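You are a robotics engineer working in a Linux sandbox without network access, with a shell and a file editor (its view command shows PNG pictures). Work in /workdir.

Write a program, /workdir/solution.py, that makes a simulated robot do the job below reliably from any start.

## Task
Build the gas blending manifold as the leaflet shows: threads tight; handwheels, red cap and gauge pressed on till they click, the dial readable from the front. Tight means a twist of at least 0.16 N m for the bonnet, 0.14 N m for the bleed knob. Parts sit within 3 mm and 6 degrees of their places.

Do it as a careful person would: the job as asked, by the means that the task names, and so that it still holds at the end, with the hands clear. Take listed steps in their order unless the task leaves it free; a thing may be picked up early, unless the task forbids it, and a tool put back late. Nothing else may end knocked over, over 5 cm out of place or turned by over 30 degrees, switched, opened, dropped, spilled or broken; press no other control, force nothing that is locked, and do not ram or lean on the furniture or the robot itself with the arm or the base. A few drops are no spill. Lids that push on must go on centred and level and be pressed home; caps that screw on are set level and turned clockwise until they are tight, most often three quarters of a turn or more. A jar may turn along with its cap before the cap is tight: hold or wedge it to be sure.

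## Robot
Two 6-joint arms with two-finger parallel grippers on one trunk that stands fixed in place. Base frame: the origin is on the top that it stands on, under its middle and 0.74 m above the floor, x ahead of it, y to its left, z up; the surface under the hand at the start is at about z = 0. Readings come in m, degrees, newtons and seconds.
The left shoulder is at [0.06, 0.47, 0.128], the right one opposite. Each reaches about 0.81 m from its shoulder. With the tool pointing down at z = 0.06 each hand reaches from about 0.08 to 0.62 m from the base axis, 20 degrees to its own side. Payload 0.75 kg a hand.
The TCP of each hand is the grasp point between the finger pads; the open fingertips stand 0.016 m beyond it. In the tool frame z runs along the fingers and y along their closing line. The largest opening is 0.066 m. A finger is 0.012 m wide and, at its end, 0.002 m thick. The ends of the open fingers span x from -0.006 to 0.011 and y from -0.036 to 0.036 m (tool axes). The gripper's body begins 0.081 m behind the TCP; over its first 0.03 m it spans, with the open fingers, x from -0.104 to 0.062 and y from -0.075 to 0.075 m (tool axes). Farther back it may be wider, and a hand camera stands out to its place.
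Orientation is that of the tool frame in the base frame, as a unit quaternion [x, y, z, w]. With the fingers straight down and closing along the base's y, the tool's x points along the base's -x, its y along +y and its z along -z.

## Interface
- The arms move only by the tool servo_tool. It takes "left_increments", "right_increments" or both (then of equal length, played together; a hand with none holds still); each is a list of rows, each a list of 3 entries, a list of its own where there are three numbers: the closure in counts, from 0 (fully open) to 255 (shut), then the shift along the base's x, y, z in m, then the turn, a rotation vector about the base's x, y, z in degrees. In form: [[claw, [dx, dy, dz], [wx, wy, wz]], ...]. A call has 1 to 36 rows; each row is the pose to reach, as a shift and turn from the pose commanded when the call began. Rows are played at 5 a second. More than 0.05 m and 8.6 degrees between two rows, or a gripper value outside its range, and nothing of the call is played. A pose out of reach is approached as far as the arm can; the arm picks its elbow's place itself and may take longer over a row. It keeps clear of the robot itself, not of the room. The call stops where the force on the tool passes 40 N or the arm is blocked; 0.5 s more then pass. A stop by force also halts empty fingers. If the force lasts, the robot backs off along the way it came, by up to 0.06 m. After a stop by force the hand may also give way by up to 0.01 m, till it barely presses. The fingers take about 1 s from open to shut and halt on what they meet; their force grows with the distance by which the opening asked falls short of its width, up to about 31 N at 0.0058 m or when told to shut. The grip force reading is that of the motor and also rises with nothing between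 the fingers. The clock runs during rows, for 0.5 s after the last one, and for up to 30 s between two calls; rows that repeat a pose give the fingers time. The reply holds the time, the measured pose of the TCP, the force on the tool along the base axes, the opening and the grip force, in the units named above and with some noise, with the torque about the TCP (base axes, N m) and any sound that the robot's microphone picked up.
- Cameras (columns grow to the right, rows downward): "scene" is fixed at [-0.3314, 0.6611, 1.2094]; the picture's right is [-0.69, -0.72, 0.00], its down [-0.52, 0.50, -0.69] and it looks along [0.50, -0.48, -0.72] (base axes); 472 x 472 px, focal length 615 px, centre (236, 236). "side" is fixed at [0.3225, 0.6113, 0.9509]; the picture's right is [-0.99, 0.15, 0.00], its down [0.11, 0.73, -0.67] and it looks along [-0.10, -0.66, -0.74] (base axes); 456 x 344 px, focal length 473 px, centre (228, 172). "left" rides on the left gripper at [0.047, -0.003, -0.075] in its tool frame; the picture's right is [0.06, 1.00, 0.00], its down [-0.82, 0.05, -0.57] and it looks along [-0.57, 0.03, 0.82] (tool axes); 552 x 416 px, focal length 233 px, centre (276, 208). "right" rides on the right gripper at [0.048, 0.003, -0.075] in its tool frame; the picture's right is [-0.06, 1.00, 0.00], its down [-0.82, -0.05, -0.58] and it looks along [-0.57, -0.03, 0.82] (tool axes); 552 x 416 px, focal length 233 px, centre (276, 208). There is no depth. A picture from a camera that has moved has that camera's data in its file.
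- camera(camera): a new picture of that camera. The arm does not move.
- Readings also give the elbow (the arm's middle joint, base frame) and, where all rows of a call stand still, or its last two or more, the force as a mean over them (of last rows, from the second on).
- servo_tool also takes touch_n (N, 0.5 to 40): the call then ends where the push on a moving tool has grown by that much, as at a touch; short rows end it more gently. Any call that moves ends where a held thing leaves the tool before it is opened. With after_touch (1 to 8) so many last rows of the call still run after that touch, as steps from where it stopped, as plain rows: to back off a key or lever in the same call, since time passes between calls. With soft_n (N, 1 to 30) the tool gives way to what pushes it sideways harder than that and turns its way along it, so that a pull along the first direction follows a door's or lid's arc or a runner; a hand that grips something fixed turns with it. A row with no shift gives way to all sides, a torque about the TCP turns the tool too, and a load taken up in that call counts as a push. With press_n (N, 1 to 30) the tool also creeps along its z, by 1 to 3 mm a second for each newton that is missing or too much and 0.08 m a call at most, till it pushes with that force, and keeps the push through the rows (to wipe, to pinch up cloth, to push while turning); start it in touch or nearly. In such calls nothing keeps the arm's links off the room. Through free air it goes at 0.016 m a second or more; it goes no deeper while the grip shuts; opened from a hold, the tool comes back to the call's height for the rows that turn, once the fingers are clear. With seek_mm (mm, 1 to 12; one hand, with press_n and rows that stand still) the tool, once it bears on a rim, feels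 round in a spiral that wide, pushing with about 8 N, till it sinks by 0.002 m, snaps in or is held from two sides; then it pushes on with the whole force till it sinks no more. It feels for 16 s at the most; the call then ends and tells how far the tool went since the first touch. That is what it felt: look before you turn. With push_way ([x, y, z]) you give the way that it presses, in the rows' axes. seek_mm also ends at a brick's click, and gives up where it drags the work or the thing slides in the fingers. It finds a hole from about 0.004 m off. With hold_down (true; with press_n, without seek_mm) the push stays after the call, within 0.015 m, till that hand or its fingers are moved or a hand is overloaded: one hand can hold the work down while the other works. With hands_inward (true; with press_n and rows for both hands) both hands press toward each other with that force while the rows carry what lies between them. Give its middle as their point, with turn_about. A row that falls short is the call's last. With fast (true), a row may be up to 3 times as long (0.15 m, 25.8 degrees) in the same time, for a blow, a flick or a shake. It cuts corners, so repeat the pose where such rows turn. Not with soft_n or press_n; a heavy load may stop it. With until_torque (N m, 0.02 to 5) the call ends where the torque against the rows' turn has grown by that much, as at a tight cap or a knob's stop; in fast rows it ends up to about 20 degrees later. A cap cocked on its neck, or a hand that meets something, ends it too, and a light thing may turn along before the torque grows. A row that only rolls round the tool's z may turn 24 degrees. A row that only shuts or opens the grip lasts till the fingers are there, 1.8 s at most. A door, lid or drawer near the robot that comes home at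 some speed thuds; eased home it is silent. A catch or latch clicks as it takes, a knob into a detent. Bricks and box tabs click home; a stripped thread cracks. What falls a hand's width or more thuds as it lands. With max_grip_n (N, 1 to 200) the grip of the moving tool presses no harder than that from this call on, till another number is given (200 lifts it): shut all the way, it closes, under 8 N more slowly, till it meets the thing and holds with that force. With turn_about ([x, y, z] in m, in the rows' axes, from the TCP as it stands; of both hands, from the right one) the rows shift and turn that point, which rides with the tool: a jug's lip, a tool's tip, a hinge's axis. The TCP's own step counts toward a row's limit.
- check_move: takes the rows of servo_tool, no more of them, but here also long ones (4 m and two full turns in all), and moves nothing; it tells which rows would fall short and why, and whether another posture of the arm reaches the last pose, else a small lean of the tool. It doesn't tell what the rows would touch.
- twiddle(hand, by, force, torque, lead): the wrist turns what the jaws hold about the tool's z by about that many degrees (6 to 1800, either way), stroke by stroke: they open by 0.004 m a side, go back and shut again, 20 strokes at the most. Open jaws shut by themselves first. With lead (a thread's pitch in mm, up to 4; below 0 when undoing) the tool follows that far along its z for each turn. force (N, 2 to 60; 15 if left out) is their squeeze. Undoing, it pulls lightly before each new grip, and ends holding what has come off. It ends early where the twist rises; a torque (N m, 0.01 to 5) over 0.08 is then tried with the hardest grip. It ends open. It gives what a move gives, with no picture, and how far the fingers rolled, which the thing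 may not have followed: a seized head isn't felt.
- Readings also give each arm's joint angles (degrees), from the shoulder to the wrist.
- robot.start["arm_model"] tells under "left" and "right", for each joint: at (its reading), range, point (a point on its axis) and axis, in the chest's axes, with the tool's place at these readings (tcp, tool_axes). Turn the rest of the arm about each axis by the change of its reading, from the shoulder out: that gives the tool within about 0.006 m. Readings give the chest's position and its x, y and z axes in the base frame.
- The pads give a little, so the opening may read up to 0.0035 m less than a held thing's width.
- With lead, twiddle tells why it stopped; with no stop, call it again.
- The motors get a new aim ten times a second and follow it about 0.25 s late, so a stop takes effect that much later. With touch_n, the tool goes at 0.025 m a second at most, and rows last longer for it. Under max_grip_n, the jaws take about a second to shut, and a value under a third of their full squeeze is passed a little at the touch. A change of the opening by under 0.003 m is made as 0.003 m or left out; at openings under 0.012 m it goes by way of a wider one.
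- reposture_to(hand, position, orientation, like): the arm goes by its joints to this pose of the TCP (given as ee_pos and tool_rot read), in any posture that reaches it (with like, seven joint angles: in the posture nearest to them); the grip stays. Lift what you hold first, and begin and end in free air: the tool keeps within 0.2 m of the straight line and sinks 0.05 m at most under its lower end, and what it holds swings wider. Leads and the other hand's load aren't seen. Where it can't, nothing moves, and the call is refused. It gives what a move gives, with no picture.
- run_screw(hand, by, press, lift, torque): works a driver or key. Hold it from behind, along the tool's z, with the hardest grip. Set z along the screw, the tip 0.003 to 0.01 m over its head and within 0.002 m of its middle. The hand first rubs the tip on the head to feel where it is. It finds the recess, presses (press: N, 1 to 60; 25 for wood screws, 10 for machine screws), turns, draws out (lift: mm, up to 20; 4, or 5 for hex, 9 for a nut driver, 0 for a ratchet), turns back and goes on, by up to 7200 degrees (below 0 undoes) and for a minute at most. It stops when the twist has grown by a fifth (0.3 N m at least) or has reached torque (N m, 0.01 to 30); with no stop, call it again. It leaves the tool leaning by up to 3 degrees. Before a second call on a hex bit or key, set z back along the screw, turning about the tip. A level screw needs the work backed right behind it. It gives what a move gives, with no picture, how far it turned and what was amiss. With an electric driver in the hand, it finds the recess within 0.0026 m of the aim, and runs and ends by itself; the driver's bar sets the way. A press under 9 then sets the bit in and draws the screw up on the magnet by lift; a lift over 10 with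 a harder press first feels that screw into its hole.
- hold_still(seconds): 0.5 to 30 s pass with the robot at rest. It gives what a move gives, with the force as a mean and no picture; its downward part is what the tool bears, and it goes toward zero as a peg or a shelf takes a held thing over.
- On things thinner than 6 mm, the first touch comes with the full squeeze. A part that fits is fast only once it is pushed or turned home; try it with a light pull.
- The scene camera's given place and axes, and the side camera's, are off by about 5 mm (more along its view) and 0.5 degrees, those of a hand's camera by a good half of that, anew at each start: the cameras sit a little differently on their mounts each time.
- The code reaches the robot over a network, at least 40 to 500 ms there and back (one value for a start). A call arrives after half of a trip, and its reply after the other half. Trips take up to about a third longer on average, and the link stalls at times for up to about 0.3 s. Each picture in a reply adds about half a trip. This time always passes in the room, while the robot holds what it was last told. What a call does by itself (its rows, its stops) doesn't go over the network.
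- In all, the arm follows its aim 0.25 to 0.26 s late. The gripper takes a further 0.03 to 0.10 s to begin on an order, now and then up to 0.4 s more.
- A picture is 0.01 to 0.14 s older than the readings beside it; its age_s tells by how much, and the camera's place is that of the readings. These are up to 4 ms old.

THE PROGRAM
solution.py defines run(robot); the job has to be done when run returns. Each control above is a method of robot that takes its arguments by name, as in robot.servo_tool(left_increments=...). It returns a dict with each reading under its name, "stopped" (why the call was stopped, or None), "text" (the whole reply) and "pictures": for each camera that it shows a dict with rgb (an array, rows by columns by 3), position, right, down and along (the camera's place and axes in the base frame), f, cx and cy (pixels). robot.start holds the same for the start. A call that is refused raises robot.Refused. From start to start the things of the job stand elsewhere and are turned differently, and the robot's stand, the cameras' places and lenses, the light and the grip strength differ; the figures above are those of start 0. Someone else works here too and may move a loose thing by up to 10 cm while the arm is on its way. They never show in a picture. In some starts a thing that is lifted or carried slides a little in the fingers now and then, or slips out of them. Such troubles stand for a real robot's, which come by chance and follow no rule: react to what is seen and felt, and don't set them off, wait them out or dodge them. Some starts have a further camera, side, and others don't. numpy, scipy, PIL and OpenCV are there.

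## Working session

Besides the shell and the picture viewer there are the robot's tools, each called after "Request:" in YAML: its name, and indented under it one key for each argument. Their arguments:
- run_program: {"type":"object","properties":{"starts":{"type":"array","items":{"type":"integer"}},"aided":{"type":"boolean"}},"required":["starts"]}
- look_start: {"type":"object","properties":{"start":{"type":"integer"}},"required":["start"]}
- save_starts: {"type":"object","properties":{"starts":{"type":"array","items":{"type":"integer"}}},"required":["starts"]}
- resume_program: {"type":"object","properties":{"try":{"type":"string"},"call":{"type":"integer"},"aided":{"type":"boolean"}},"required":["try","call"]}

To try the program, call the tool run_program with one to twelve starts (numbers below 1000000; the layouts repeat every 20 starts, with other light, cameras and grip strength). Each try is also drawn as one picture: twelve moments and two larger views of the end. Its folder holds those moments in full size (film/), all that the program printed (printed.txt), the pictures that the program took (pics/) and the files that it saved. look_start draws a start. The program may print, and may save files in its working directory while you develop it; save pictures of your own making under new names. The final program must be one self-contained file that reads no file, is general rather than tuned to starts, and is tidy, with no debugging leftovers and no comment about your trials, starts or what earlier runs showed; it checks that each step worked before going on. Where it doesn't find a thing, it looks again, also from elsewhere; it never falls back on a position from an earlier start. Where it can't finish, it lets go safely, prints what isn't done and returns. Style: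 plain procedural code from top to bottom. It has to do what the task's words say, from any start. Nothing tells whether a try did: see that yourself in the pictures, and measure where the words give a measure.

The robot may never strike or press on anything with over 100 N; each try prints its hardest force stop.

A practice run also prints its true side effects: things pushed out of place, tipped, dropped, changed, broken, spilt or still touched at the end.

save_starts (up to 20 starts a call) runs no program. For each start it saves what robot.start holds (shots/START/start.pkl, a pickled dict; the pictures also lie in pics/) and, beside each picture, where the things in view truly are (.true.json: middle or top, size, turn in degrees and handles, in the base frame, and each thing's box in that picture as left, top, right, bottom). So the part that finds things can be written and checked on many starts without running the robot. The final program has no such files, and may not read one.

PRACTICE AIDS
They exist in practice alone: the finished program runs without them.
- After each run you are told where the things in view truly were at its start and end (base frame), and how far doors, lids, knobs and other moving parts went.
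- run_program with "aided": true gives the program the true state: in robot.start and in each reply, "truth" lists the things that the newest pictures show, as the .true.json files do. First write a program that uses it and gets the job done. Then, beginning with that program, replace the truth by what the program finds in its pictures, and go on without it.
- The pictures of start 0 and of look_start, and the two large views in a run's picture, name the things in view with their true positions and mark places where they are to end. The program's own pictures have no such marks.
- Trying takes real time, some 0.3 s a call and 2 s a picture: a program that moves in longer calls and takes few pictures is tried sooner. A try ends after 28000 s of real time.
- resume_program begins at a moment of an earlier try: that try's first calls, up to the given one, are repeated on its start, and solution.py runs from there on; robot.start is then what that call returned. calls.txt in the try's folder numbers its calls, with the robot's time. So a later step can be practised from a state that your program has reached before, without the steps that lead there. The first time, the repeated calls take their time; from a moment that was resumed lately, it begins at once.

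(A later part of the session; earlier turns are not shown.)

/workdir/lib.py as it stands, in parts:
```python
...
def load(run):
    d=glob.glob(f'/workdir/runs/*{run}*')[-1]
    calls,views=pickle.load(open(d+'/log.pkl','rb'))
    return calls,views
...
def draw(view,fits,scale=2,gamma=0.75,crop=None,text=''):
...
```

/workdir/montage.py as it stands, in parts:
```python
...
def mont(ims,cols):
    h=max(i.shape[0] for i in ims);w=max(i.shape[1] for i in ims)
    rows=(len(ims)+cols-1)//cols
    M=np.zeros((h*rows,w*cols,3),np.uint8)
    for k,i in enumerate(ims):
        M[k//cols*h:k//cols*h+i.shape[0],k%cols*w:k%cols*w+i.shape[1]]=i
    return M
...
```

```bash
cd /workdir && cat src/g_hand.py src/z_dev.py x9.py
```

```text
# ---------------------------------------------------------------- taking and placing parts

# For each kind of part: the width and the height at which the fingers' ends grip it, and the tool's lean.
GRIPS = {"seat": (11.4, 14.0, 30), "stem": (8.6, 16.0, 30), "packing": (15.2, 0.5, 30), "bonnet": (26.8, 18.0, 0),
         "black wheel": (39.5, 6.0, 0), "green wheel": (39.5, 6.0, 0), "orange wheel": (39.5, 6.0, 0),
         "knob": (23.6, 15.0, 30), "cap": (15.0, 11.0, 30), "gauge": (49.4, 30.0, 0)}

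# For each kind of part, the height of its foot: where it meets the block, where it is set down and where it ends.
HEIGHTS = {"seat": (58.7, 48.7, 48.7), "stem": (67.7, 63.2, 63.2), "packing": (95.2, 71.0, 71.0),
           "bonnet": (95.2, 51.8, 47.0), "black wheel": (95.2, 83.4, 82.5), "green wheel": (95.2, 83.4, 82.5),
           "orange wheel": (95.2, 83.4, 82.5), "knob": (58.5, 54.4, 47.0), "cap": (65.0, 53.0, 52.0),
           "gauge": (65.0, 52.5, 51.6)}
CARRY_HEIGHT = 125.0


def grip_pose(kind, yaw, lean=None):
    """The tool's pose in the axes of the part that it grips."""
    _, height, usual = GRIPS[kind]
    lean = usual if lean is None else lean
    return upright(0, 0, height, yaw, lean) @ shift(-1.0 if kind in ("bonnet", "knob") and not lean else -3.7, 0, -16)


def sight(rig, name, focus):
    """A new picture, and the pose of the block or a mat in it."""
    view = look(rig)
    held = [part for part in rig.parts if part.holder == "hand"]
    screens = [s for part in held for s in moved(SHAPES[part.kind], inv(rig.lens) @ part.pose, margin=1.5)]
    pose = locate(rig, view, name, focus, screens)
    if pose is None:
        raise Trouble(f"the {name} is not where it was")
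    note('sight', name, f"{view['fits'][-1]['share']:.2f}/{view['fits'][-1]['length']:.0f}", gap(rig.places[name] @ shift(*focus), pose @ shift(*focus))) #dev
    return view, pose


def fit_part(view, kind, pose, spread, reaches=(4, 2, 2), screens=()):
    """Fits a part's outline, starting from a pose in the base frame."""
    fit = fit_outline(view, SHAPES[kind], inv(view["camera"]) @ pose, spread, reaches,
                      view["screens"] + list(screens), (0, 0, GRIPS[kind][1]))
    note('  fit', kind, f"{fit['share']:.2f}/{fit['length']:.0f}", gap(np.eye(4), inv(pose @ shift(0, 0, GRIPS[kind][1])) @ view["camera"] @ fit["pose"] @ shift(0, 0, GRIPS[kind][1]))) #dev
    return view["camera"] @ fit["pose"], fit["share"]


def squared(pose, kind):
    """A held part's pose as the flat pads leave it: midway between them and parallel to them."""
    x, _, z = carry(pose, (0, 0, GRIPS[kind][1]))
    return shift(x, 0, z) @ turn(1, np.degrees(np.arctan2(pose[0, 2], pose[2, 2]))) @ shift(0, 0, -GRIPS[kind][1])


def fit_held(rig, view, part, spread):
    """The held part's pose in the tool's axes; it can only slide along the pads and swing between them."""
    forth, up, swing = spread
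    pose, share = fit_part(view, part.kind, tool_pose(rig) @ part.pose, (forth, 0.02, up, 0.02, swing, 0.02))
    return squared(inv(tool_pose(rig)) @ pose, part.kind)


def bare_screens(rig, view, name, pose):
    """What of the block or a mat hides a part that stands in it."""
    return moved([s for s in rig.bare[name] if not s["flat"]], inv(view["camera"]) @ pose, margin=0.0)


def pick(rig, part, yaw):
    name, (width, _, lean) = part.holder, GRIPS[part.kind]
    spot = rig.places[name] @ part.pose
    if lean:
        yaw = np.degrees(np.arctan2(*(spot[:2, 3] - SHOULDER[:2])[::-1])) - heading(spot)
    grip = grip_pose(part.kind, yaw)
    rig.claw = round(255 * (1 - min(66, width + 18) / 66))
    move(rig, shift(0, 0, CARRY_HEIGHT - spot[2, 3]) @ spot @ grip, shift(0, 0, 40) @ spot @ grip)
    for height in 40, 9:
        view, place = sight(rig, name, part.pose[:3, 3])
        spot, share = fit_part(view, part.kind, place @ part.pose, (1, 1, 0.1, 0.5, 0.5, 0.1),
                               screens=bare_screens(rig, view, name, place))
        if share < 0.35:
            raise Trouble(f"the {part.kind} is not where it was")
        if height > 9:
            move(rig, shift(0, 0, 9) @ spot @ grip, stride=10, relax=False)
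    descend(rig, inv(grip)[:3, 3], spot[:3, 3])
    note('before close', gap(spot @ grip, tool_pose(rig))) #dev
    set_claw(rig, 0)
    state(rig, 'closed') #dev
    if abs(rig.opening - width + 1) > 3:
        raise Trouble(f"the {part.kind} was not gripped")
    part.holder, part.pose = "hand", squared(inv(tool_pose(rig)) @ spot, part.kind)
    part.pose = fit_held(rig, look(rig), part, (0.5, 0.05, 0.1))
    note('in hand', gap(np.eye(4), grip_pose(part.kind, 0) @ part.pose)) #dev
    move(rig, shift(0, 0, 15) @ tool_pose(rig), shift(0, 0, CARRY_HEIGHT - spot[2, 3]) @ tool_pose(rig), stride=15)
    state(rig, 'lifted') #dev
    check_hold(rig, part)


def check_hold(rig, part):
    if rig.opening < GRIPS[part.kind][0] - 4.5:
        raise Trouble(f"the {part.kind} slipped out")


def hover(rig, part, y, yaw):
    """Brings the held part over its place, and gives the block's pose as seen from there."""
    mouth = HEIGHTS[part.kind][0]
    block, target = rig.places["block"], shift(0, y, mouth) @ turn(2, yaw)
    move(rig, block @ shift(0, 0, 25) @ target @ inv(part.pose))
    check_hold(rig, part)
    view, block = sight(rig, "block", target[:3, 3])
    fit_held(rig, view, part, (0.7, 1.5, 2)) #dev
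    move(rig, block @ shift(0, 0, 11) @ target @ inv(part.pose), stride=5, relax=False)
    view, block = sight(rig, "block", target[:3, 3])
    fit_held(rig, view, part, (0.7, 1.5, 2)) #dev
    return block


def lower(rig, part, axis, low):
    """Lowers the held part along an axis till it is borne or low enough, and gives its height."""
    def foot():
        return (inv(axis) @ tool_pose(rig) @ part.pose)[:3, 3]

    stalls = 0
    for _ in range(40):
        before = foot()
        if before[2] < low + 0.7 or stalls >= 2:
            break
        step = min(2.5, before[2] - low)
        way = axis[:3, :3] @ [-before[0], -before[1], -step]
        reply = move(rig, shift(*way) @ tool_pose(rig), relax=False, trust=0.3)
        stalled = before[2] - foot()[2] < 0.4 * step
        stalls = stalls + 1 + (reply["right_contact_force"][2] > 7) * (stalls == 0) if stalled else 0
        note('  down', foot(), reply['right_contact_force'], extra(reply)) #dev
    return foot()[2]


def press(rig, part, axis, most=40):
    """Pushes the held part down harder and harder till it clicks."""
    stiffness = np.radians([43, 285, 227, 10, 37, 10])
    start = rig.joints
    torques = np.degrees(forward(start + rig.offsets, True)[1][2]) * -1e-3
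    for force in range(8, most + 1, 4):
        aim = start + torques * force / stiffness
        reply = play_rows(rig, [aim] * 3)
        rig.slack = aim - rig.joints
        note('  push', force, gap(axis, tool_pose(rig) @ part.pose), reply.get('right_mean force'), round(rig.opening, 1), extra(reply)) #dev
        if "heard" in reply["text"]:
            return True
        if reply["stopped"]:
            rig.slack = -SAG
            break
        if np.linalg.norm(gap(forward(start), forward(rig.joints))[:3]) > 4:
            break
    return False


def screw(rig, part, axis, foot, middle, half, pitch):
    """Turns a part stroke by stroke till it is tight, and gives the degrees turned."""
    def yaw():
        return middle + wrap(heading(inv(axis) @ tool_pose(rig)) - 180 - middle)

    total = 0.0
    for _ in range(45):
        if rig.claw == 255:
            before, by = rig.joints[5], yaw() - middle + half
            reply = move(rig, *[shift(0, 0, -k) @ tool_pose(rig) @ turn(2, by * k) for k in (0.5, 1)],
                         relax=False, trust=0, until_torque=0.15)
            note(f'  turned {total + rig.joints[5] - before:.0f}', (inv(axis) @ tool_pose(rig) @ inv(grip_pose(part.kind, 0, 0)))[:3, 3], reply['right_contact_force'], reply['right_moment'], round(rig.opening, 1), extra(reply)) #dev
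            for _ in range(14 if reply["stopped"] else 0):
                aim = rig.joints + rig.slack + [0, 0, 0, 0, 0, 1.2]
                reply = play_rows(rig, [aim])
                rig.slack = aim - rig.joints
                note(f'  tighten {total + rig.joints[5] - before:.1f}', reply['right_moment'], extra(reply)) #dev
                if reply["right_moment"][2] > 0.27:
                    return total + rig.joints[5] - before
            total += rig.joints[5] - before
            set_claw(rig, GRIPS[part.kind][0] + 14)
        start, level = yaw(), axis @ shift(0, 0, foot - pitch * total / 360)
        move(rig, *[level @ grip_pose(part.kind, start + (middle + half - start) * k, 0) for k in (0.5, 1)], fast=True)
        set_claw(rig, 0)
    raise Trouble(f"the {part.kind} does not get tight")


def check_place(rig, part):
    view, block = sight(rig, "block", part.pose[:3, 3])
    fit_part(view, part.kind, block @ part.pose, (0.7, 0.7, 3, 2, 2, 0.1), (8, 4, 2), bare_screens(rig, view, "block", block))
    return block


def mount(rig, kind, y):
    part = next(part for part in rig.parts if part.kind == kind and part.holder in MATS)
    width, _, lean = GRIPS[kind]
    mouth, rest, home = HEIGHTS[kind]
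    yaw = 90 if kind == "gauge" else 30 if lean else 0
    pick(rig, part, yaw)
    if kind == "bonnet":
        yaw = 30 + 105
    loose = kind in ("seat", "stem", "packing")
    move(rig, rig.places["block"] @ shift(0, y, CARRY_HEIGHT + 5) @ turn(2, yaw) @ inv(part.pose))
    for dx, dy in (0, 0), (0, 0), (1.2, 0), (-1.2, 0), (0, 1.2), (0, -1.2):
        block = hover(rig, part, y, yaw)
        axis = block @ shift(0, y, 0) @ turn(2, yaw) @ shift(dx, dy, 0) @ turn(2, -yaw)
        descend(rig, part.pose[:3, 3], carry(axis, (0, 0, mouth + 1.5)))
        height = lower(rig, part, axis, rest + 0.5 if loose else rest - 4)
        if height < rest + (6 if kind == "cap" else 2.5):
            break
        note('BLOCKED', kind, height); look(rig) #dev
        lift(rig, mouth + 5 - height, stride=5)
    else:
        raise Trouble(f"the {kind} does not go in")
    if kind == "knob":
        set_claw(rig, width + 16)
        part.holder, part.pose = "block", shift(0, y, height)
        lift(rig, 50)
        block = check_place(rig, part)
        for z in 50, 6:
            move(rig, block @ shift(0, 0, z) @ part.pose @ grip_pose(kind, 90, 0), stride=15)
            block = check_place(rig, part)
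        screw(rig, part, block @ shift(0, y, 0), rest, 90, 45, 1.25)
    elif kind == "bonnet":
        screw(rig, part, axis, rest, 30, 105, 1.6)
    elif not loose:
        sight(rig, "block", (0, y, 60)) #dev
        if not press(rig, part, axis):
            note('NO CLICK') #dev
        home = (inv(axis) @ tool_pose(rig) @ part.pose)[2, 3] if kind in ("cap", "gauge") else home #dev
    set_claw(rig, width + 16)
    part.holder, part.pose = "block", shift(0, y, home)
    lift(rig, 35, stride=12)
    check_place(rig, part)
    lift(rig, max(5, CARRY_HEIGHT - home - 35))


STEPS = ([(kind, y) for kind in ("seat", "stem", "packing", "bonnet") for y in VALVES.values()]
         + [(WHEELS[gas], y) for gas, y in VALVES.items()] + [("knob", BLEED), ("cap", OUTLET), ("gauge", GAUGE)])


# ================================================================ dev harness
import pickle, time
np.set_printoptions(precision=2, suppress=True, linewidth=200)
DEV = SimpleNamespace(calls=[], views=[], n=0, t0=time.time(), fits=[])
_print = print
_out = []
def print(*a):
    _out.append(' '.join(str(x) for x in a))
    open('dev.txt', 'w').write('\n'.join(_out) + '\n')
class Logged:
    def __init__(s, r): s.r = r; s.start = r.start; s.Refused = r.Refused
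    def __getattr__(s, name):
        def call(**k):
            o = getattr(s.r, name)(**k); DEV.n += 1
            DEV.calls.append((name, k, {a: b for a, b in o.items() if a != 'pictures'}))
            return o
        return call
_look, _fit = look, fit_outline
def look(rig):
    v = _look(rig); v['n'] = DEV.n; v['fits'] = []; v['opening'] = rig.opening; v['lens'] = rig.lens; DEV.views.append(v); return v
def fit_outline(view, *a, **k):
    f = _fit(view, *a, **k)
    if 'fits' in view: view['fits'].append(dict(pose=f['pose'], share=f['share'], length=f['length'], hit=f['hit'].astype(np.float16), line=dict(points=f['line']['points'].astype(np.float32))))
    return f
def dump():
    keep = ('rgb', 'read', 'f', 'centre', 'joints', 'camera', 'n', 'fits', 'opening', 'lens')
    pickle.dump((DEV.calls, [{k: v[k] for k in keep} for v in DEV.views]), open('log.pkl', 'wb'))
def checkpoint(rig, name):
    d = {k: v for k, v in vars(rig).items() if k not in ('robot', 'bare', 'reply')}
    pickle.dump(d, open(f'cp_{name}.pkl', 'wb')); print('checkpoint', name, 'call', DEV.n + getattr(DEV, 'base', 0))
def extra(reply):
    return ' | '.join(l for l in reply['text'].split('\n') if not l.startswith(('t:', 'left', 'right_', 'chest', 'right joints')))
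def state(rig, tag=''):
    r = rig.reply
    print(f"[{DEV.n}] t={r['t']} {tag} pos", tool_pose(rig)[:3, 3], 'F', r.get('right_mean force', r['right_contact_force']), 'M', r['right_moment'], 'w', round(rig.opening, 1), r['right_gripper_force'], extra(r))
def run(robot):
    try:
        main(Logged(robot))
    except Exception:
        import traceback; print(traceback.format_exc())
    finally:
        dump(); _print(_out[-1][-150:] if _out else '', 'real time', round(time.time() - DEV.t0))
def resume(robot, path):
    rig = new_rig(robot)
    d = pickle.load(open(path, 'rb')); vars(rig).update(d); take_reading(rig, robot.start)
    return rig
def note(*a):
    print(f'[{DEV.n} v{len(DEV.views) - 1}]', *a)
def truth(rig, word='', camera='right'):
    r = rig.robot.camera(camera=camera)
    if camera != 'right' and camera in r['pictures']:
        cv2.imwrite(f'{camera}_{DEV.n}.png', np.asarray(r['pictures'][camera]['rgb'])[..., ::-1])
    return [(t['name'], t['centre'], t['yaw'], t['tilt']) for t in r.get('truth', []) if word in str(t)]
def main(robot):
    rig = new_rig(robot)
    survey(rig)
    checkpoint(rig, 'survey')
    bad = set()
    for kind, y in STEPS:
        if y in bad:
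            p = next(p for p in rig.parts if p.kind == kind and p.holder in MATS and not hasattr(p, 'skip')); continue
        note('=====', kind, y, 't', rig.reply['t'])
        part = next(part for part in rig.parts if part.kind == kind and part.holder in MATS)
        try:
            mount(rig, kind, y)
        except Trouble as t:
            note('TROUBLE', t); look(rig); bad.add(y)
            held = part.holder == 'hand' and rig.opening > 3
            lift(rig, max(5, 190 - tool_pose(rig)[2, 3])); look(rig)
            if held:
                move(rig, upright(180, -250, 150, 50), upright(180, -250, 50, 50)); set_claw(rig, 66); lift(rig, 130)
            set_claw(rig, 66); part.holder = 'lost'
            note(truth(rig, kind.split()[0], 'scene'))
            if 'block' in str(t) or 'mat' in str(t):
                survey(rig)
        checkpoint(rig, f'{kind}{y:.0f}'.replace(' ', ''))
    move(rig, rig.places['block'] @ upright(0, 0, 260, 0)); look(rig)
    note('END', bad, rig.reply['t'])
```

```bash
cd /workdir && cat lib.py montage.py && ls runs | tail -20 && sed -n 1,140p runs/021_start4/dev.txt | cut -c1-170
```

```text
import glob,pickle,sys
for f in sorted(glob.glob('/workdir/src/[a-y]_*.py')): exec(compile(open(f).read(),f,'exec'))
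from montage import mont
np.set_printoptions(precision=2,suppress=True,linewidth=180)
def load(run):
    d=glob.glob(f'/workdir/runs/*{run}*')[-1]
    calls,views=pickle.load(open(d+'/log.pkl','rb'))
    return calls,views
def revive(v):
    v['smooth']=cv2.GaussianBlur(v['rgb'].astype(np.float32),(0,0),0.7);v['screens']=moved(hand_screens(v['opening']),inv(v['lens']));return v
def draw(view,fits,scale=2,gamma=0.75,crop=None,text=''):
    im=(255*(view['rgb'][...,::-1]/255.)**gamma).astype(np.uint8)
    im=cv2.resize(im,None,fx=scale,fy=scale,interpolation=cv2.INTER_CUBIC)
    for f in fits:
        l=f['line'] if 'line' in f else f
        hit=f.get('hit',np.ones(len(l['points'])))
        for p,h in zip(pixels(view,l['points']),hit):
            cv2.circle(im,tuple(np.round(((p+.5)*scale-.5)*8).astype(int).tolist()),4 if scale<3 else 7,(0,255,0) if h>0.4 else (255,0,255),-1,cv2.LINE_AA,3)
    if crop is not None:
        c=((np.array(crop[:2])+.5)*scale).astype(int); r=int(crop[2]*scale)
        im=cv2.copyMakeBorder(im,r,r,r,r,cv2.BORDER_CONSTANT); c=np.clip(c,0,[im.shape[1]-2*r,im.shape[0]-2*r]); im=im[c[1]:c[1]+2*r,c[0]:c[0]+2*r]
    im=im[::-1,::-1].copy(); cv2.putText(im,text,(4,16),0,0.5,(0,255,255),1,cv2.LINE_AA)
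    return im
def show(run,idx,cols=4,scale=4,r=55,fits=True,at=(3.7,0,22),out='v/a.png',gamma=0.75):
    calls,views=load(run); ims=[]
    for i in idx:
        v=views[i]; c=pixels(v,carry(inv(v['lens']),at))
        ims.append(draw(v,v['fits'] if fits else [],scale,gamma,crop=(*c,r),text=f"{i} n{v['n']}"))
    cv2.imwrite(out,mont(ims,cols))
import pickle,sys,cv2,numpy as np
def mont(ims,cols):
    h=max(i.shape[0] for i in ims);w=max(i.shape[1] for i in ims)
    rows=(len(ims)+cols-1)//cols
    M=np.zeros((h*rows,w*cols,3),np.uint8)
    for k,i in enumerate(ims):
        M[k//cols*h:k//cols*h+i.shape[0],k%cols*w:k%cols*w+i.shape[1]]=i
    return M
if __name__=='__main__':
  for cam in ['scene','right','left','side']:
    ims=[]
    for s in range(20):
        S=pickle.load(open(f'shots/{s}/start.pkl','rb'))
        S=S['pictures']
        if cam in S:
            im=S[cam]['rgb'][...,::-1].copy(); cv2.putText(im,str(s),(5,25),0,0.8,(0,255,255),2); ims.append(im)
    cv2.imwrite(f'v/{cam}_a.png',mont(ims[:12],4))
    if ims[12:]: cv2.imwrite(f'v/{cam}_b.png',mont(ims[12:],4))
014_start1
015_start1
016_start1
017_start1
018_start3
018_start4
019_start4
020_start1
020_start2
020_start3
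021_start0
021_start2
021_start3
021_start4
021_start5
021_start6
021_start7
021_start8
022_start2
022_start6
checkpoint survey call 12
[12 v5] ===== seat 48.0 t 23.5
[14 v6] sight valve mat 0.75/440 [-0.83  0.72  0.6   0.26 -0.32  0.04]
[14 v6]   fit seat 0.91/53 [-0.04 -0.23 -0.    0.01 -0.03 -0.  ]
[16 v7] sight valve mat 0.75/308 [-0.9   0.84  0.34  0.32 -0.24  0.06]
[16 v7]   fit seat 0.92/53 [-0.04 -0.13 -0.   -0.04  0.01  0.  ]
[21 v7] before close [-0.89 -0.74 -1.97  0.07 -0.12 -0.59]
[22] t=40.6 closed pos [241.77 -12.78  35.3 ] F [-0.18, -1.56, -0.71] M [0.18, -0.08, 0.05] w 11.0 30.2 
[23 v8]   fit seat 0.55/43 [ 0.86 -0.    0.01 -0.   -0.    0.  ]
[23 v8] in hand [ 3.19  0.    2.75  0.   -0.29  0.  ]
[24] t=44.4 lifted pos [243.05 -10.3  150.51] F [1.3, 2.6, -0.2] M [-0.15, 0.05, -0.02] w 11.0 29.7 
[27 v9] sight block 0.87/309 [-1.46  0.03  0.52 -0.16  0.04 -0.13]
[27 v9]   fit seat 0.55/43 [ 0.08 -0.    0.23  0.    0.68 -0.  ]
[29 v10] sight block 0.83/292 [-1.6  -0.02  0.48 -0.09 -0.02 -0.12]
[29 v10]   fit seat 0.61/43 [ 0.07 -0.    0.2   0.    0.57 -0.  ]
[35 v10]   down [-0.39 -0.24 58.34] [0.6, 1.5, 3.8] 
[36 v10]   down [-0.24  0.76 54.97] [0.5, 1.4, 4.4] 
[37 v10]   down [-0.12  0.63 52.27] [1.0, 0.5, 2.8] 
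[38 v10]   down [-0.21  0.71 50.36] [-0.9, -0.3, 10.4] 
[39 v10]   down [-0.16  0.86 50.29] [-2.4, -0.7, 10.8] 
[42 v11] sight block 0.85/325 [-1.53  0.21  0.48 -0.17  0.06 -0.12]
[42 v11]   fit seat 0.68/44 [ 0.03 -0.16 -0.17  0.08 -0.01  0.  ]
checkpoint seat48 call 43
[43 v11] ===== seat -15.0 t 68.1
[45 v12] sight valve mat 0.71/465 [-0.77  0.98  0.41  0.34 -0.28  0.04]
[45 v12]   fit seat 0.95/52 [-0.01 -0.1  -0.   -0.01 -0.02 -0.  ]
[47 v13] sight valve mat 0.74/276 [-0.82  0.49  0.43  0.32 -0.3   0.1 ]
[47 v13]   fit seat 0.92/53 [-0.03 -0.05 -0.   -0.03  0.03  0.  ]
[49 v13] before close [ 0.27  0.5  -0.73 -0.09  0.06  0.14]
[50] t=78.6 closed pos [243.79  43.8   36.85] F [-0.45, -1.95, 0.18] M [0.17, -0.01, -0.01] w 11.0 30.0 
[51 v14]   fit seat 0.42/50 [0.03 0.   0.   0.   0.   0.  ]
[51 v14] in hand [-0.35  0.    1.29  0.   -0.24  0.  ]
[52] t=82.3 lifted pos [245.05  45.74 148.36] F [0.5, 3.7, -0.2] M [-0.22, 0.02, -0.01] w 11.0 30.0 
[55 v15] sight block 0.88/462 [-1.37 -0.21  0.56 -0.08 -0.12 -0.08]
[55 v15]   fit seat 0.58/48 [ 0.19  0.    0.64  0.    0.39 -0.  ]
[57 v16] sight block 0.85/397 [-1.38 -0.39  0.6  -0.02 -0.14 -0.07]
[57 v16]   fit seat 0.58/48 [ 0.26  0.    1.04  0.    0.03 -0.  ]
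[62 v16]   down [-0.48  0.07 56.31] [1.5, 0.4, 3.9] 
[63 v16]   down [-0.34  0.03 54.55] [1.2, 3.2, 3.7] 
[64 v16]   down [-0.8   0.03 53.05] [1.3, 1.0, 2.7] 
[65 v16]   down [-1.06  0.35 49.63] [-0.9, 0.6, 2.8] 
[68 v17] sight block 0.86/473 [-1.17 -0.23  0.68 -0.13 -0.12 -0.08]
[68 v17]   fit seat 0.62/44 [-0.07 -0.02 -0.46  0.3  -0.12  0.  ]
checkpoint seat-15 call 69
[69 v17] ===== seat -78.0 t 104.9
[71 v18] sight valve mat 0.67/400 [-0.94  0.7   0.3   0.29 -0.24  0.03]
[71 v18]   fit seat 0.93/52 [-0.08 -0.1  -0.    0.04 -0.02 -0.  ]
[73 v19] sight valve mat 0.72/215 [-0.72  0.66  0.46  0.18 -0.22  0.  ]
[73 v19]   fit seat 0.90/53 [-0.08 -0.14 -0.01 -0.03  0.   -0.  ]
[76 v19] before close [1.17 0.39 0.26 0.27 0.24 0.27]
[77] t=117.2 closed pos [243.81  99.27  38.7 ] F [-1.28, -3.35, 0.11] M [0.18, 0.02, 0.01] w 10.8 29.8 
[78 v20]   fit seat 0.33/53 [-0.1  0.  -0.   0.  -0.  -0. ]
[78 v20] in hand [-1.18  0.   -0.58  0.    0.19  0.  ]
[79] t=120.9 lifted pos [244.76 104.21 152.55] F [4.2, 10.7, 1.4] M [-0.16, 0.06, 0.03] w 10.8 29.9 
[82 v21] sight block 0.86/507 [-1.22 -0.85  0.68 -0.09 -0.16 -0.02]
[82 v21]   fit seat 0.50/51 [ 0.25  0.    1.05  0.    0.29 -0.  ]
[84 v22] sight block 0.85/433 [-1.06 -0.68  0.49 -0.05 -0.16 -0.03]
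[84 v22]   fit seat 0.46/51 [ 0.22  0.    0.9   0.    0.08 -0.  ]
[88 v22]   down [ 0.81  0.2  58.29] [1.3, 0.2, 4.4] 
[89 v22]   down [ 0.17  0.56 57.11] [-1.6, -1.6, 8.0] 
[90 v22]   down [ 0.79  0.94 56.96] [-1.7, -0.4, 11.7] 
[90 v22] BLOCKED seat 56.958494431966955
[94 v24] sight block 0.87/507 [-1.32 -1.    0.66 -0.12 -0.17 -0.07]
[94 v24]   fit seat 0.54/51 [ 0.19  0.    0.91  0.    0.03 -0.  ]
[96 v25] sight block 0.86/433 [-1.17 -0.64  0.6  -0.1  -0.15 -0.02]
[96 v25]   fit seat 0.41/53 [ 0.14  0.    0.08  0.   -0.5  -0.  ]
[100 v25]   down [-0.34  1.3  56.22] [-0.6, 0.8, 4.3] 
[101 v25]   down [-0.3   0.82 53.52] [0.0, 0.8, 3.4] 
[102 v25]   down [ 0.04  0.42 51.13] [0.0, 1.2, 3.8] 
[103 v25]   down [ 0.06  0.07 49.22] [-0.6, 1.7, 4.6] 
[106 v26] sight block 0.84/527 [-0.95 -0.92  0.61 -0.11 -0.15 -0.05]
[106 v26]   fit seat 0.62/44 [-0.11  0.05 -0.29  0.17 -0.53  0.  ]
checkpoint seat-78 call 107
[107 v26] ===== stem 48.0 t 155.8
[109 v27] sight valve mat 0.65/445 [-0.59  0.77  0.06  0.33 -0.36  0.03]
[109 v27]   fit stem 0.65/42 [-0.27 -0.44 -0.01  0.01 -0.03  0.  ]
[111 v28] sight valve mat 0.64/325 [-0.46  0.68  0.38  0.31 -0.36  0.04]
[111 v28]   fit stem 0.74/41 [-0.14 -0.27 -0.   -0.01 -0.02 -0.  ]
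[115 v28] before close [ 0.16  0.41  0.68 -0.11  0.05  0.14]
[116] t=168.6 closed pos [301.65  -9.91  40.74] F [-0.05, -0.46, 0.22] M [0.0, 0.0, 0.03] w 7.6 29.8 
[117 v29]   fit stem 0.47/21 [ 0.08  0.    0.   -0.   -0.   -0.  ]
[117 v29] in hand [-0.7   0.   -0.69  0.    0.06  0.  ]
[118] t=172.3 lifted pos [302.26  -7.68 152.36] F [-0.5, -0.4, -2.8] M [0.14, -0.01, -0.01] w 7.6 29.5 
[121 v30] sight block 0.81/299 [-1.16  0.01  0.65 -0.14  0.06 -0.05]
[121 v30]   fit stem 0.81/20 [ 0.06 -0.    0.9  -0.    0.08 -0.  ]
[123 v31] sight block 0.82/326 [-1.45  0.01  0.48 -0.14  0.05 -0.09]
[123 v31]   fit stem 0.78/20 [ 0.16 -0.    0.68 -0.   -0.25 -0.  ]
[129 v31]   down [-0.62 -0.13 66.52] [1.6, 0.0, 3.3] 
[130 v31]   down [ 0.14  0.38 64.25] [0.5, 0.9, 3.1] 
[133 v32] sight block 0.80/348 [-1.06  0.03  0.47  0.03 -0.17  0.15]
[133 v32]   fit stem 0.71/42 [ 0.02 -0.45 -0.18 -0.09  0.52 -0.  ]
checkpoint stem48 call 134
[134 v32] ===== stem -15.0 t 192.6
[136 v33] sight valve mat 0.67/425 [-0.41  0.61  0.33  0.29 -0.35 -0.03]
[136 v33]   fit stem 0.68/42 [-0.23 -0.64 -0.   -0.04 -0.01 -0.  ]
[138 v34] sight valve mat 0.68/329 [-0.61  0.85  0.22  0.37 -0.39 -0.02]
[138 v34]   fit stem 0.73/40 [-0.05 -0.2  -0.   -0.01 -0.02  0.  ]
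[143 v34] before close [ 0.65 -0.21 -0.52 -0.12  0.04 -0.32]
[144] t=206.2 closed pos [301.16  44.48  39.04] F [-0.87, -2.31, 0.08] M [0.09, -0.01, -0.05] w 7.6 30.1 
[145 v35]   fit stem 0.47/19 [ 0.08  0.    0.    0.   -0.   -0.  ]
[145 v35] in hand [ 0.02  0.    0.85  0.   -0.11  0.  ]
[146] t=209.9 lifted pos [301.34  48.45 151.17] F [3.0, 8.3, 0.5] M [-0.21, 0.03, 0.0] w 7.6 30.1 
[149 v36] sight block 0.82/482 [-1.15 -0.24  0.55 -0.12 -0.06 -0.07]
[149 v36]   fit stem 0.77/19 [ 0.09  0.    1.01  0.    0.09 -0.  ]
[151 v37] sight block 0.82/496 [-1.33 -0.13  0.74 -0.03 -0.13 -0.06]
[151 v37]   fit stem 0.77/19 [ 0.11  0.    1.04  0.    0.07 -0.  ]
[158 v37]   down [ 0.73  0.86 67.  ] [0.1, 1.0, 3.8] 
[159 v37]   down [-0.5   0.08 64.02] [0.1, 0.6, 3.3] 
[162 v38] sight block 0.77/507 [-1.32 -0.28  0.69 -0.08 -0.01 -0.02]
[162 v38]   fit stem 0.69/43 [-0.14 -0.15 -0.61 -0.23  0.51 -0.  ]
checkpoint stem-15 call 163
[163 v38] ===== stem -78.0 t 231.9
[165 v39] sight valve mat 0.71/360 [-0.59  0.61  0.31  0.31 -0.35 -0.05]
[165 v39]   fit stem 0.65/42 [-0.   -0.19 -0.    0.02  0.04  0.  ]
[167 v40] sight valve mat 0.69/260 [-0.66  0.52  0.26  0.22 -0.35 -0.16]
[167 v40]   fit stem 0.72/42 [-0.08 -0.23 -0.   -0.02 -0.03 -0.  ]
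[171 v40] before close [-0.15  0.04  0.55  0.31  0.17 -0.  ]
[172] t=245.3 closed pos [300.56  99.2   40.58] F [-2.26, -5.45, -0.24] M [0.09, 0.0, 0.01] w 7.6 30.2 
[173 v41]   fit stem 0.40/20 [ 0.06  0.    0.    0.   -0.   -0.  ]
[173 v41] in hand [-0.25  0.   -0.67  0.    0.31  0.  ]
[174] t=249.0 lifted pos [303.07 102.27 152.73] F [4.3, 10.7, 1.6] M [-0.17, 0.05, 0.01] w 7.6 30.3 
[177 v42] sight block 0.83/576 [-0.97 -1.01  0.74 -0.17 -0.18 -0.07]
[177 v42]   fit stem 0.71/19 [ 0.17  0.    1.23  0.    0.02 -0.  ]
[179 v43] sight block 0.82/538 [-1.24 -0.88  0.53 -0.06 -0.19 -0.03]
[179 v43]   fit stem 0.78/19 [ 0.19  0.    1.27  0.   -0.   -0.  ]
[185 v43]   down [-0.28  0.01 65.38] [-0.3, 0.9, 3.6] 
[186 v43]   down [ 0.15 -0.58 62.99] [-0.2, -0.2, 3.6] 
[189 v44] sight block 0.80/618 [-1.12 -0.94  0.67 -0.1  -0.12 -0.06]
[189 v44]   fit stem 0.70/43 [ 0.21 -0.73  0.01 -0.35  0.46  0.  ]
checkpoint stem-78 call 190
[190 v44] ===== packing 48.0 t 271.1
[192 v45] sight valve mat 0.60/335 [-0.3   0.57  0.2   0.28 -0.2   0.1 ]
[192 v45]   fit packing 0.65/64 [-0.33 -0.3  -0.   -0.01  0.02 -0.  ]
[194 v46] sight valve mat 0.59/263 [-0.85  0.1   0.58  0.18 -0.28  0.01]
[194 v46]   fit packing 0.69/61 [-0.19 -0.29 -0.01 -0.04  0.04 -0.  ]
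[198 v46] before close [-0.28 -0.01 -0.35  0.12 -0.3   0.65]
[199] t=284.0 closed pos [360.31  -9.97  33.12] F [-2.11, -2.78, -0.03] M [0.12, -0.16, 0.05] w 14.0 29.6 
[200 v47]   fit packing 0.26/46 [-0.14 -0.   -0.    0.    0.   -0.  ]
[200 v47] in hand [-0.17  0.    0.81  0.    0.27  0.  ]
[201] t=287.7 lifted pos [362.05  -8.08 138.34] F [4.8, 7.3, 1.2] M [-0.12, 0.17, -0.03] w 14.0 29.6 
```

View /workdir/start0/pics/000_scene.png

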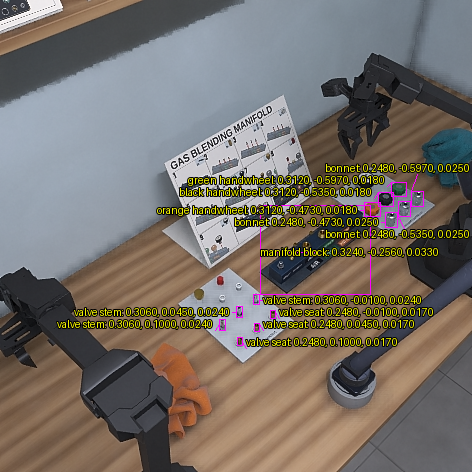

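```bash
cd /workdir && grep -n "=====\|TROUBLE\|BLOCKED\|NO CLICK\|END" runs/021_start4/dev.txt | cut -c1-150 && sed -n '/===== knob/,/===== cap/p' runs/021_start4/dev.txt | cut -c1-170 | head -70; cat > /tmp/a.py <<'E'
import sys; sys.path.insert(0,'/workdir')
from lib import *
calls,views=load('021_start4')
ims=[draw(views[i],views[i]['fits'][-1:],1,text=str(i)) for i in (0,1,3,4,5,6,9,10,len(views)-1)]
cv2.imwrite('v/a.png',mont(ims,3))
E
python /tmp/a.py
```

```text
2:[12 v5] ===== seat 48.0 t 23.5
24:[43 v11] ===== seat -15.0 t 68.1
45:[69 v17] ===== seat -78.0 t 104.9
62:[90 v22] BLOCKED seat 56.958494431966955
74:[107 v26] ===== stem 48.0 t 155.8
93:[134 v32] ===== stem -15.0 t 192.6
112:[163 v38] ===== stem -78.0 t 231.9
131:[190 v44] ===== packing 48.0 t 271.1
147:[213 v49] BLOCKED packing 96.29393349657549
166:[238 v53] ===== packing -15.0 t 329.4
193:[273 v59] ===== packing -78.0 t 375.2
221:[308 v65] ===== bonnet 48.0 t 422.0
271:[381 v71] ===== bonnet -15.0 t 572.3
300:[418 v76] BLOCKED bonnet 61.44969448259991
322:[446 v79] BLOCKED bonnet 54.57533424679638
344:[473 v82] BLOCKED bonnet 55.574398295468
364:[498 v85] BLOCKED bonnet 63.94254846467566
386:[526 v88] BLOCKED bonnet 57.03846516476672
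405:[551 v91] BLOCKED bonnet 63.6967082550954
406:[553 v92] TROUBLE the bonnet does not go in
409:[561 v94] ===== bonnet -78.0 t 785.0Traceback (most recent call last):
  File "/tmp/a.py", line 3, in <module>
    calls,views=load('021_start4')
                ~~~~^^^^^^^^^^^^^^
  File "/workdir/lib.py", line 7, in load
    calls,views=pickle.load(open(d+'/log.pkl','rb'))
                            ~~~~^^^^^^^^^^^^^^^^^^^
FileNotFoundError: [Errno 2] No such file or directory: '/workdir/runs/021_start4/log.pkl'
```

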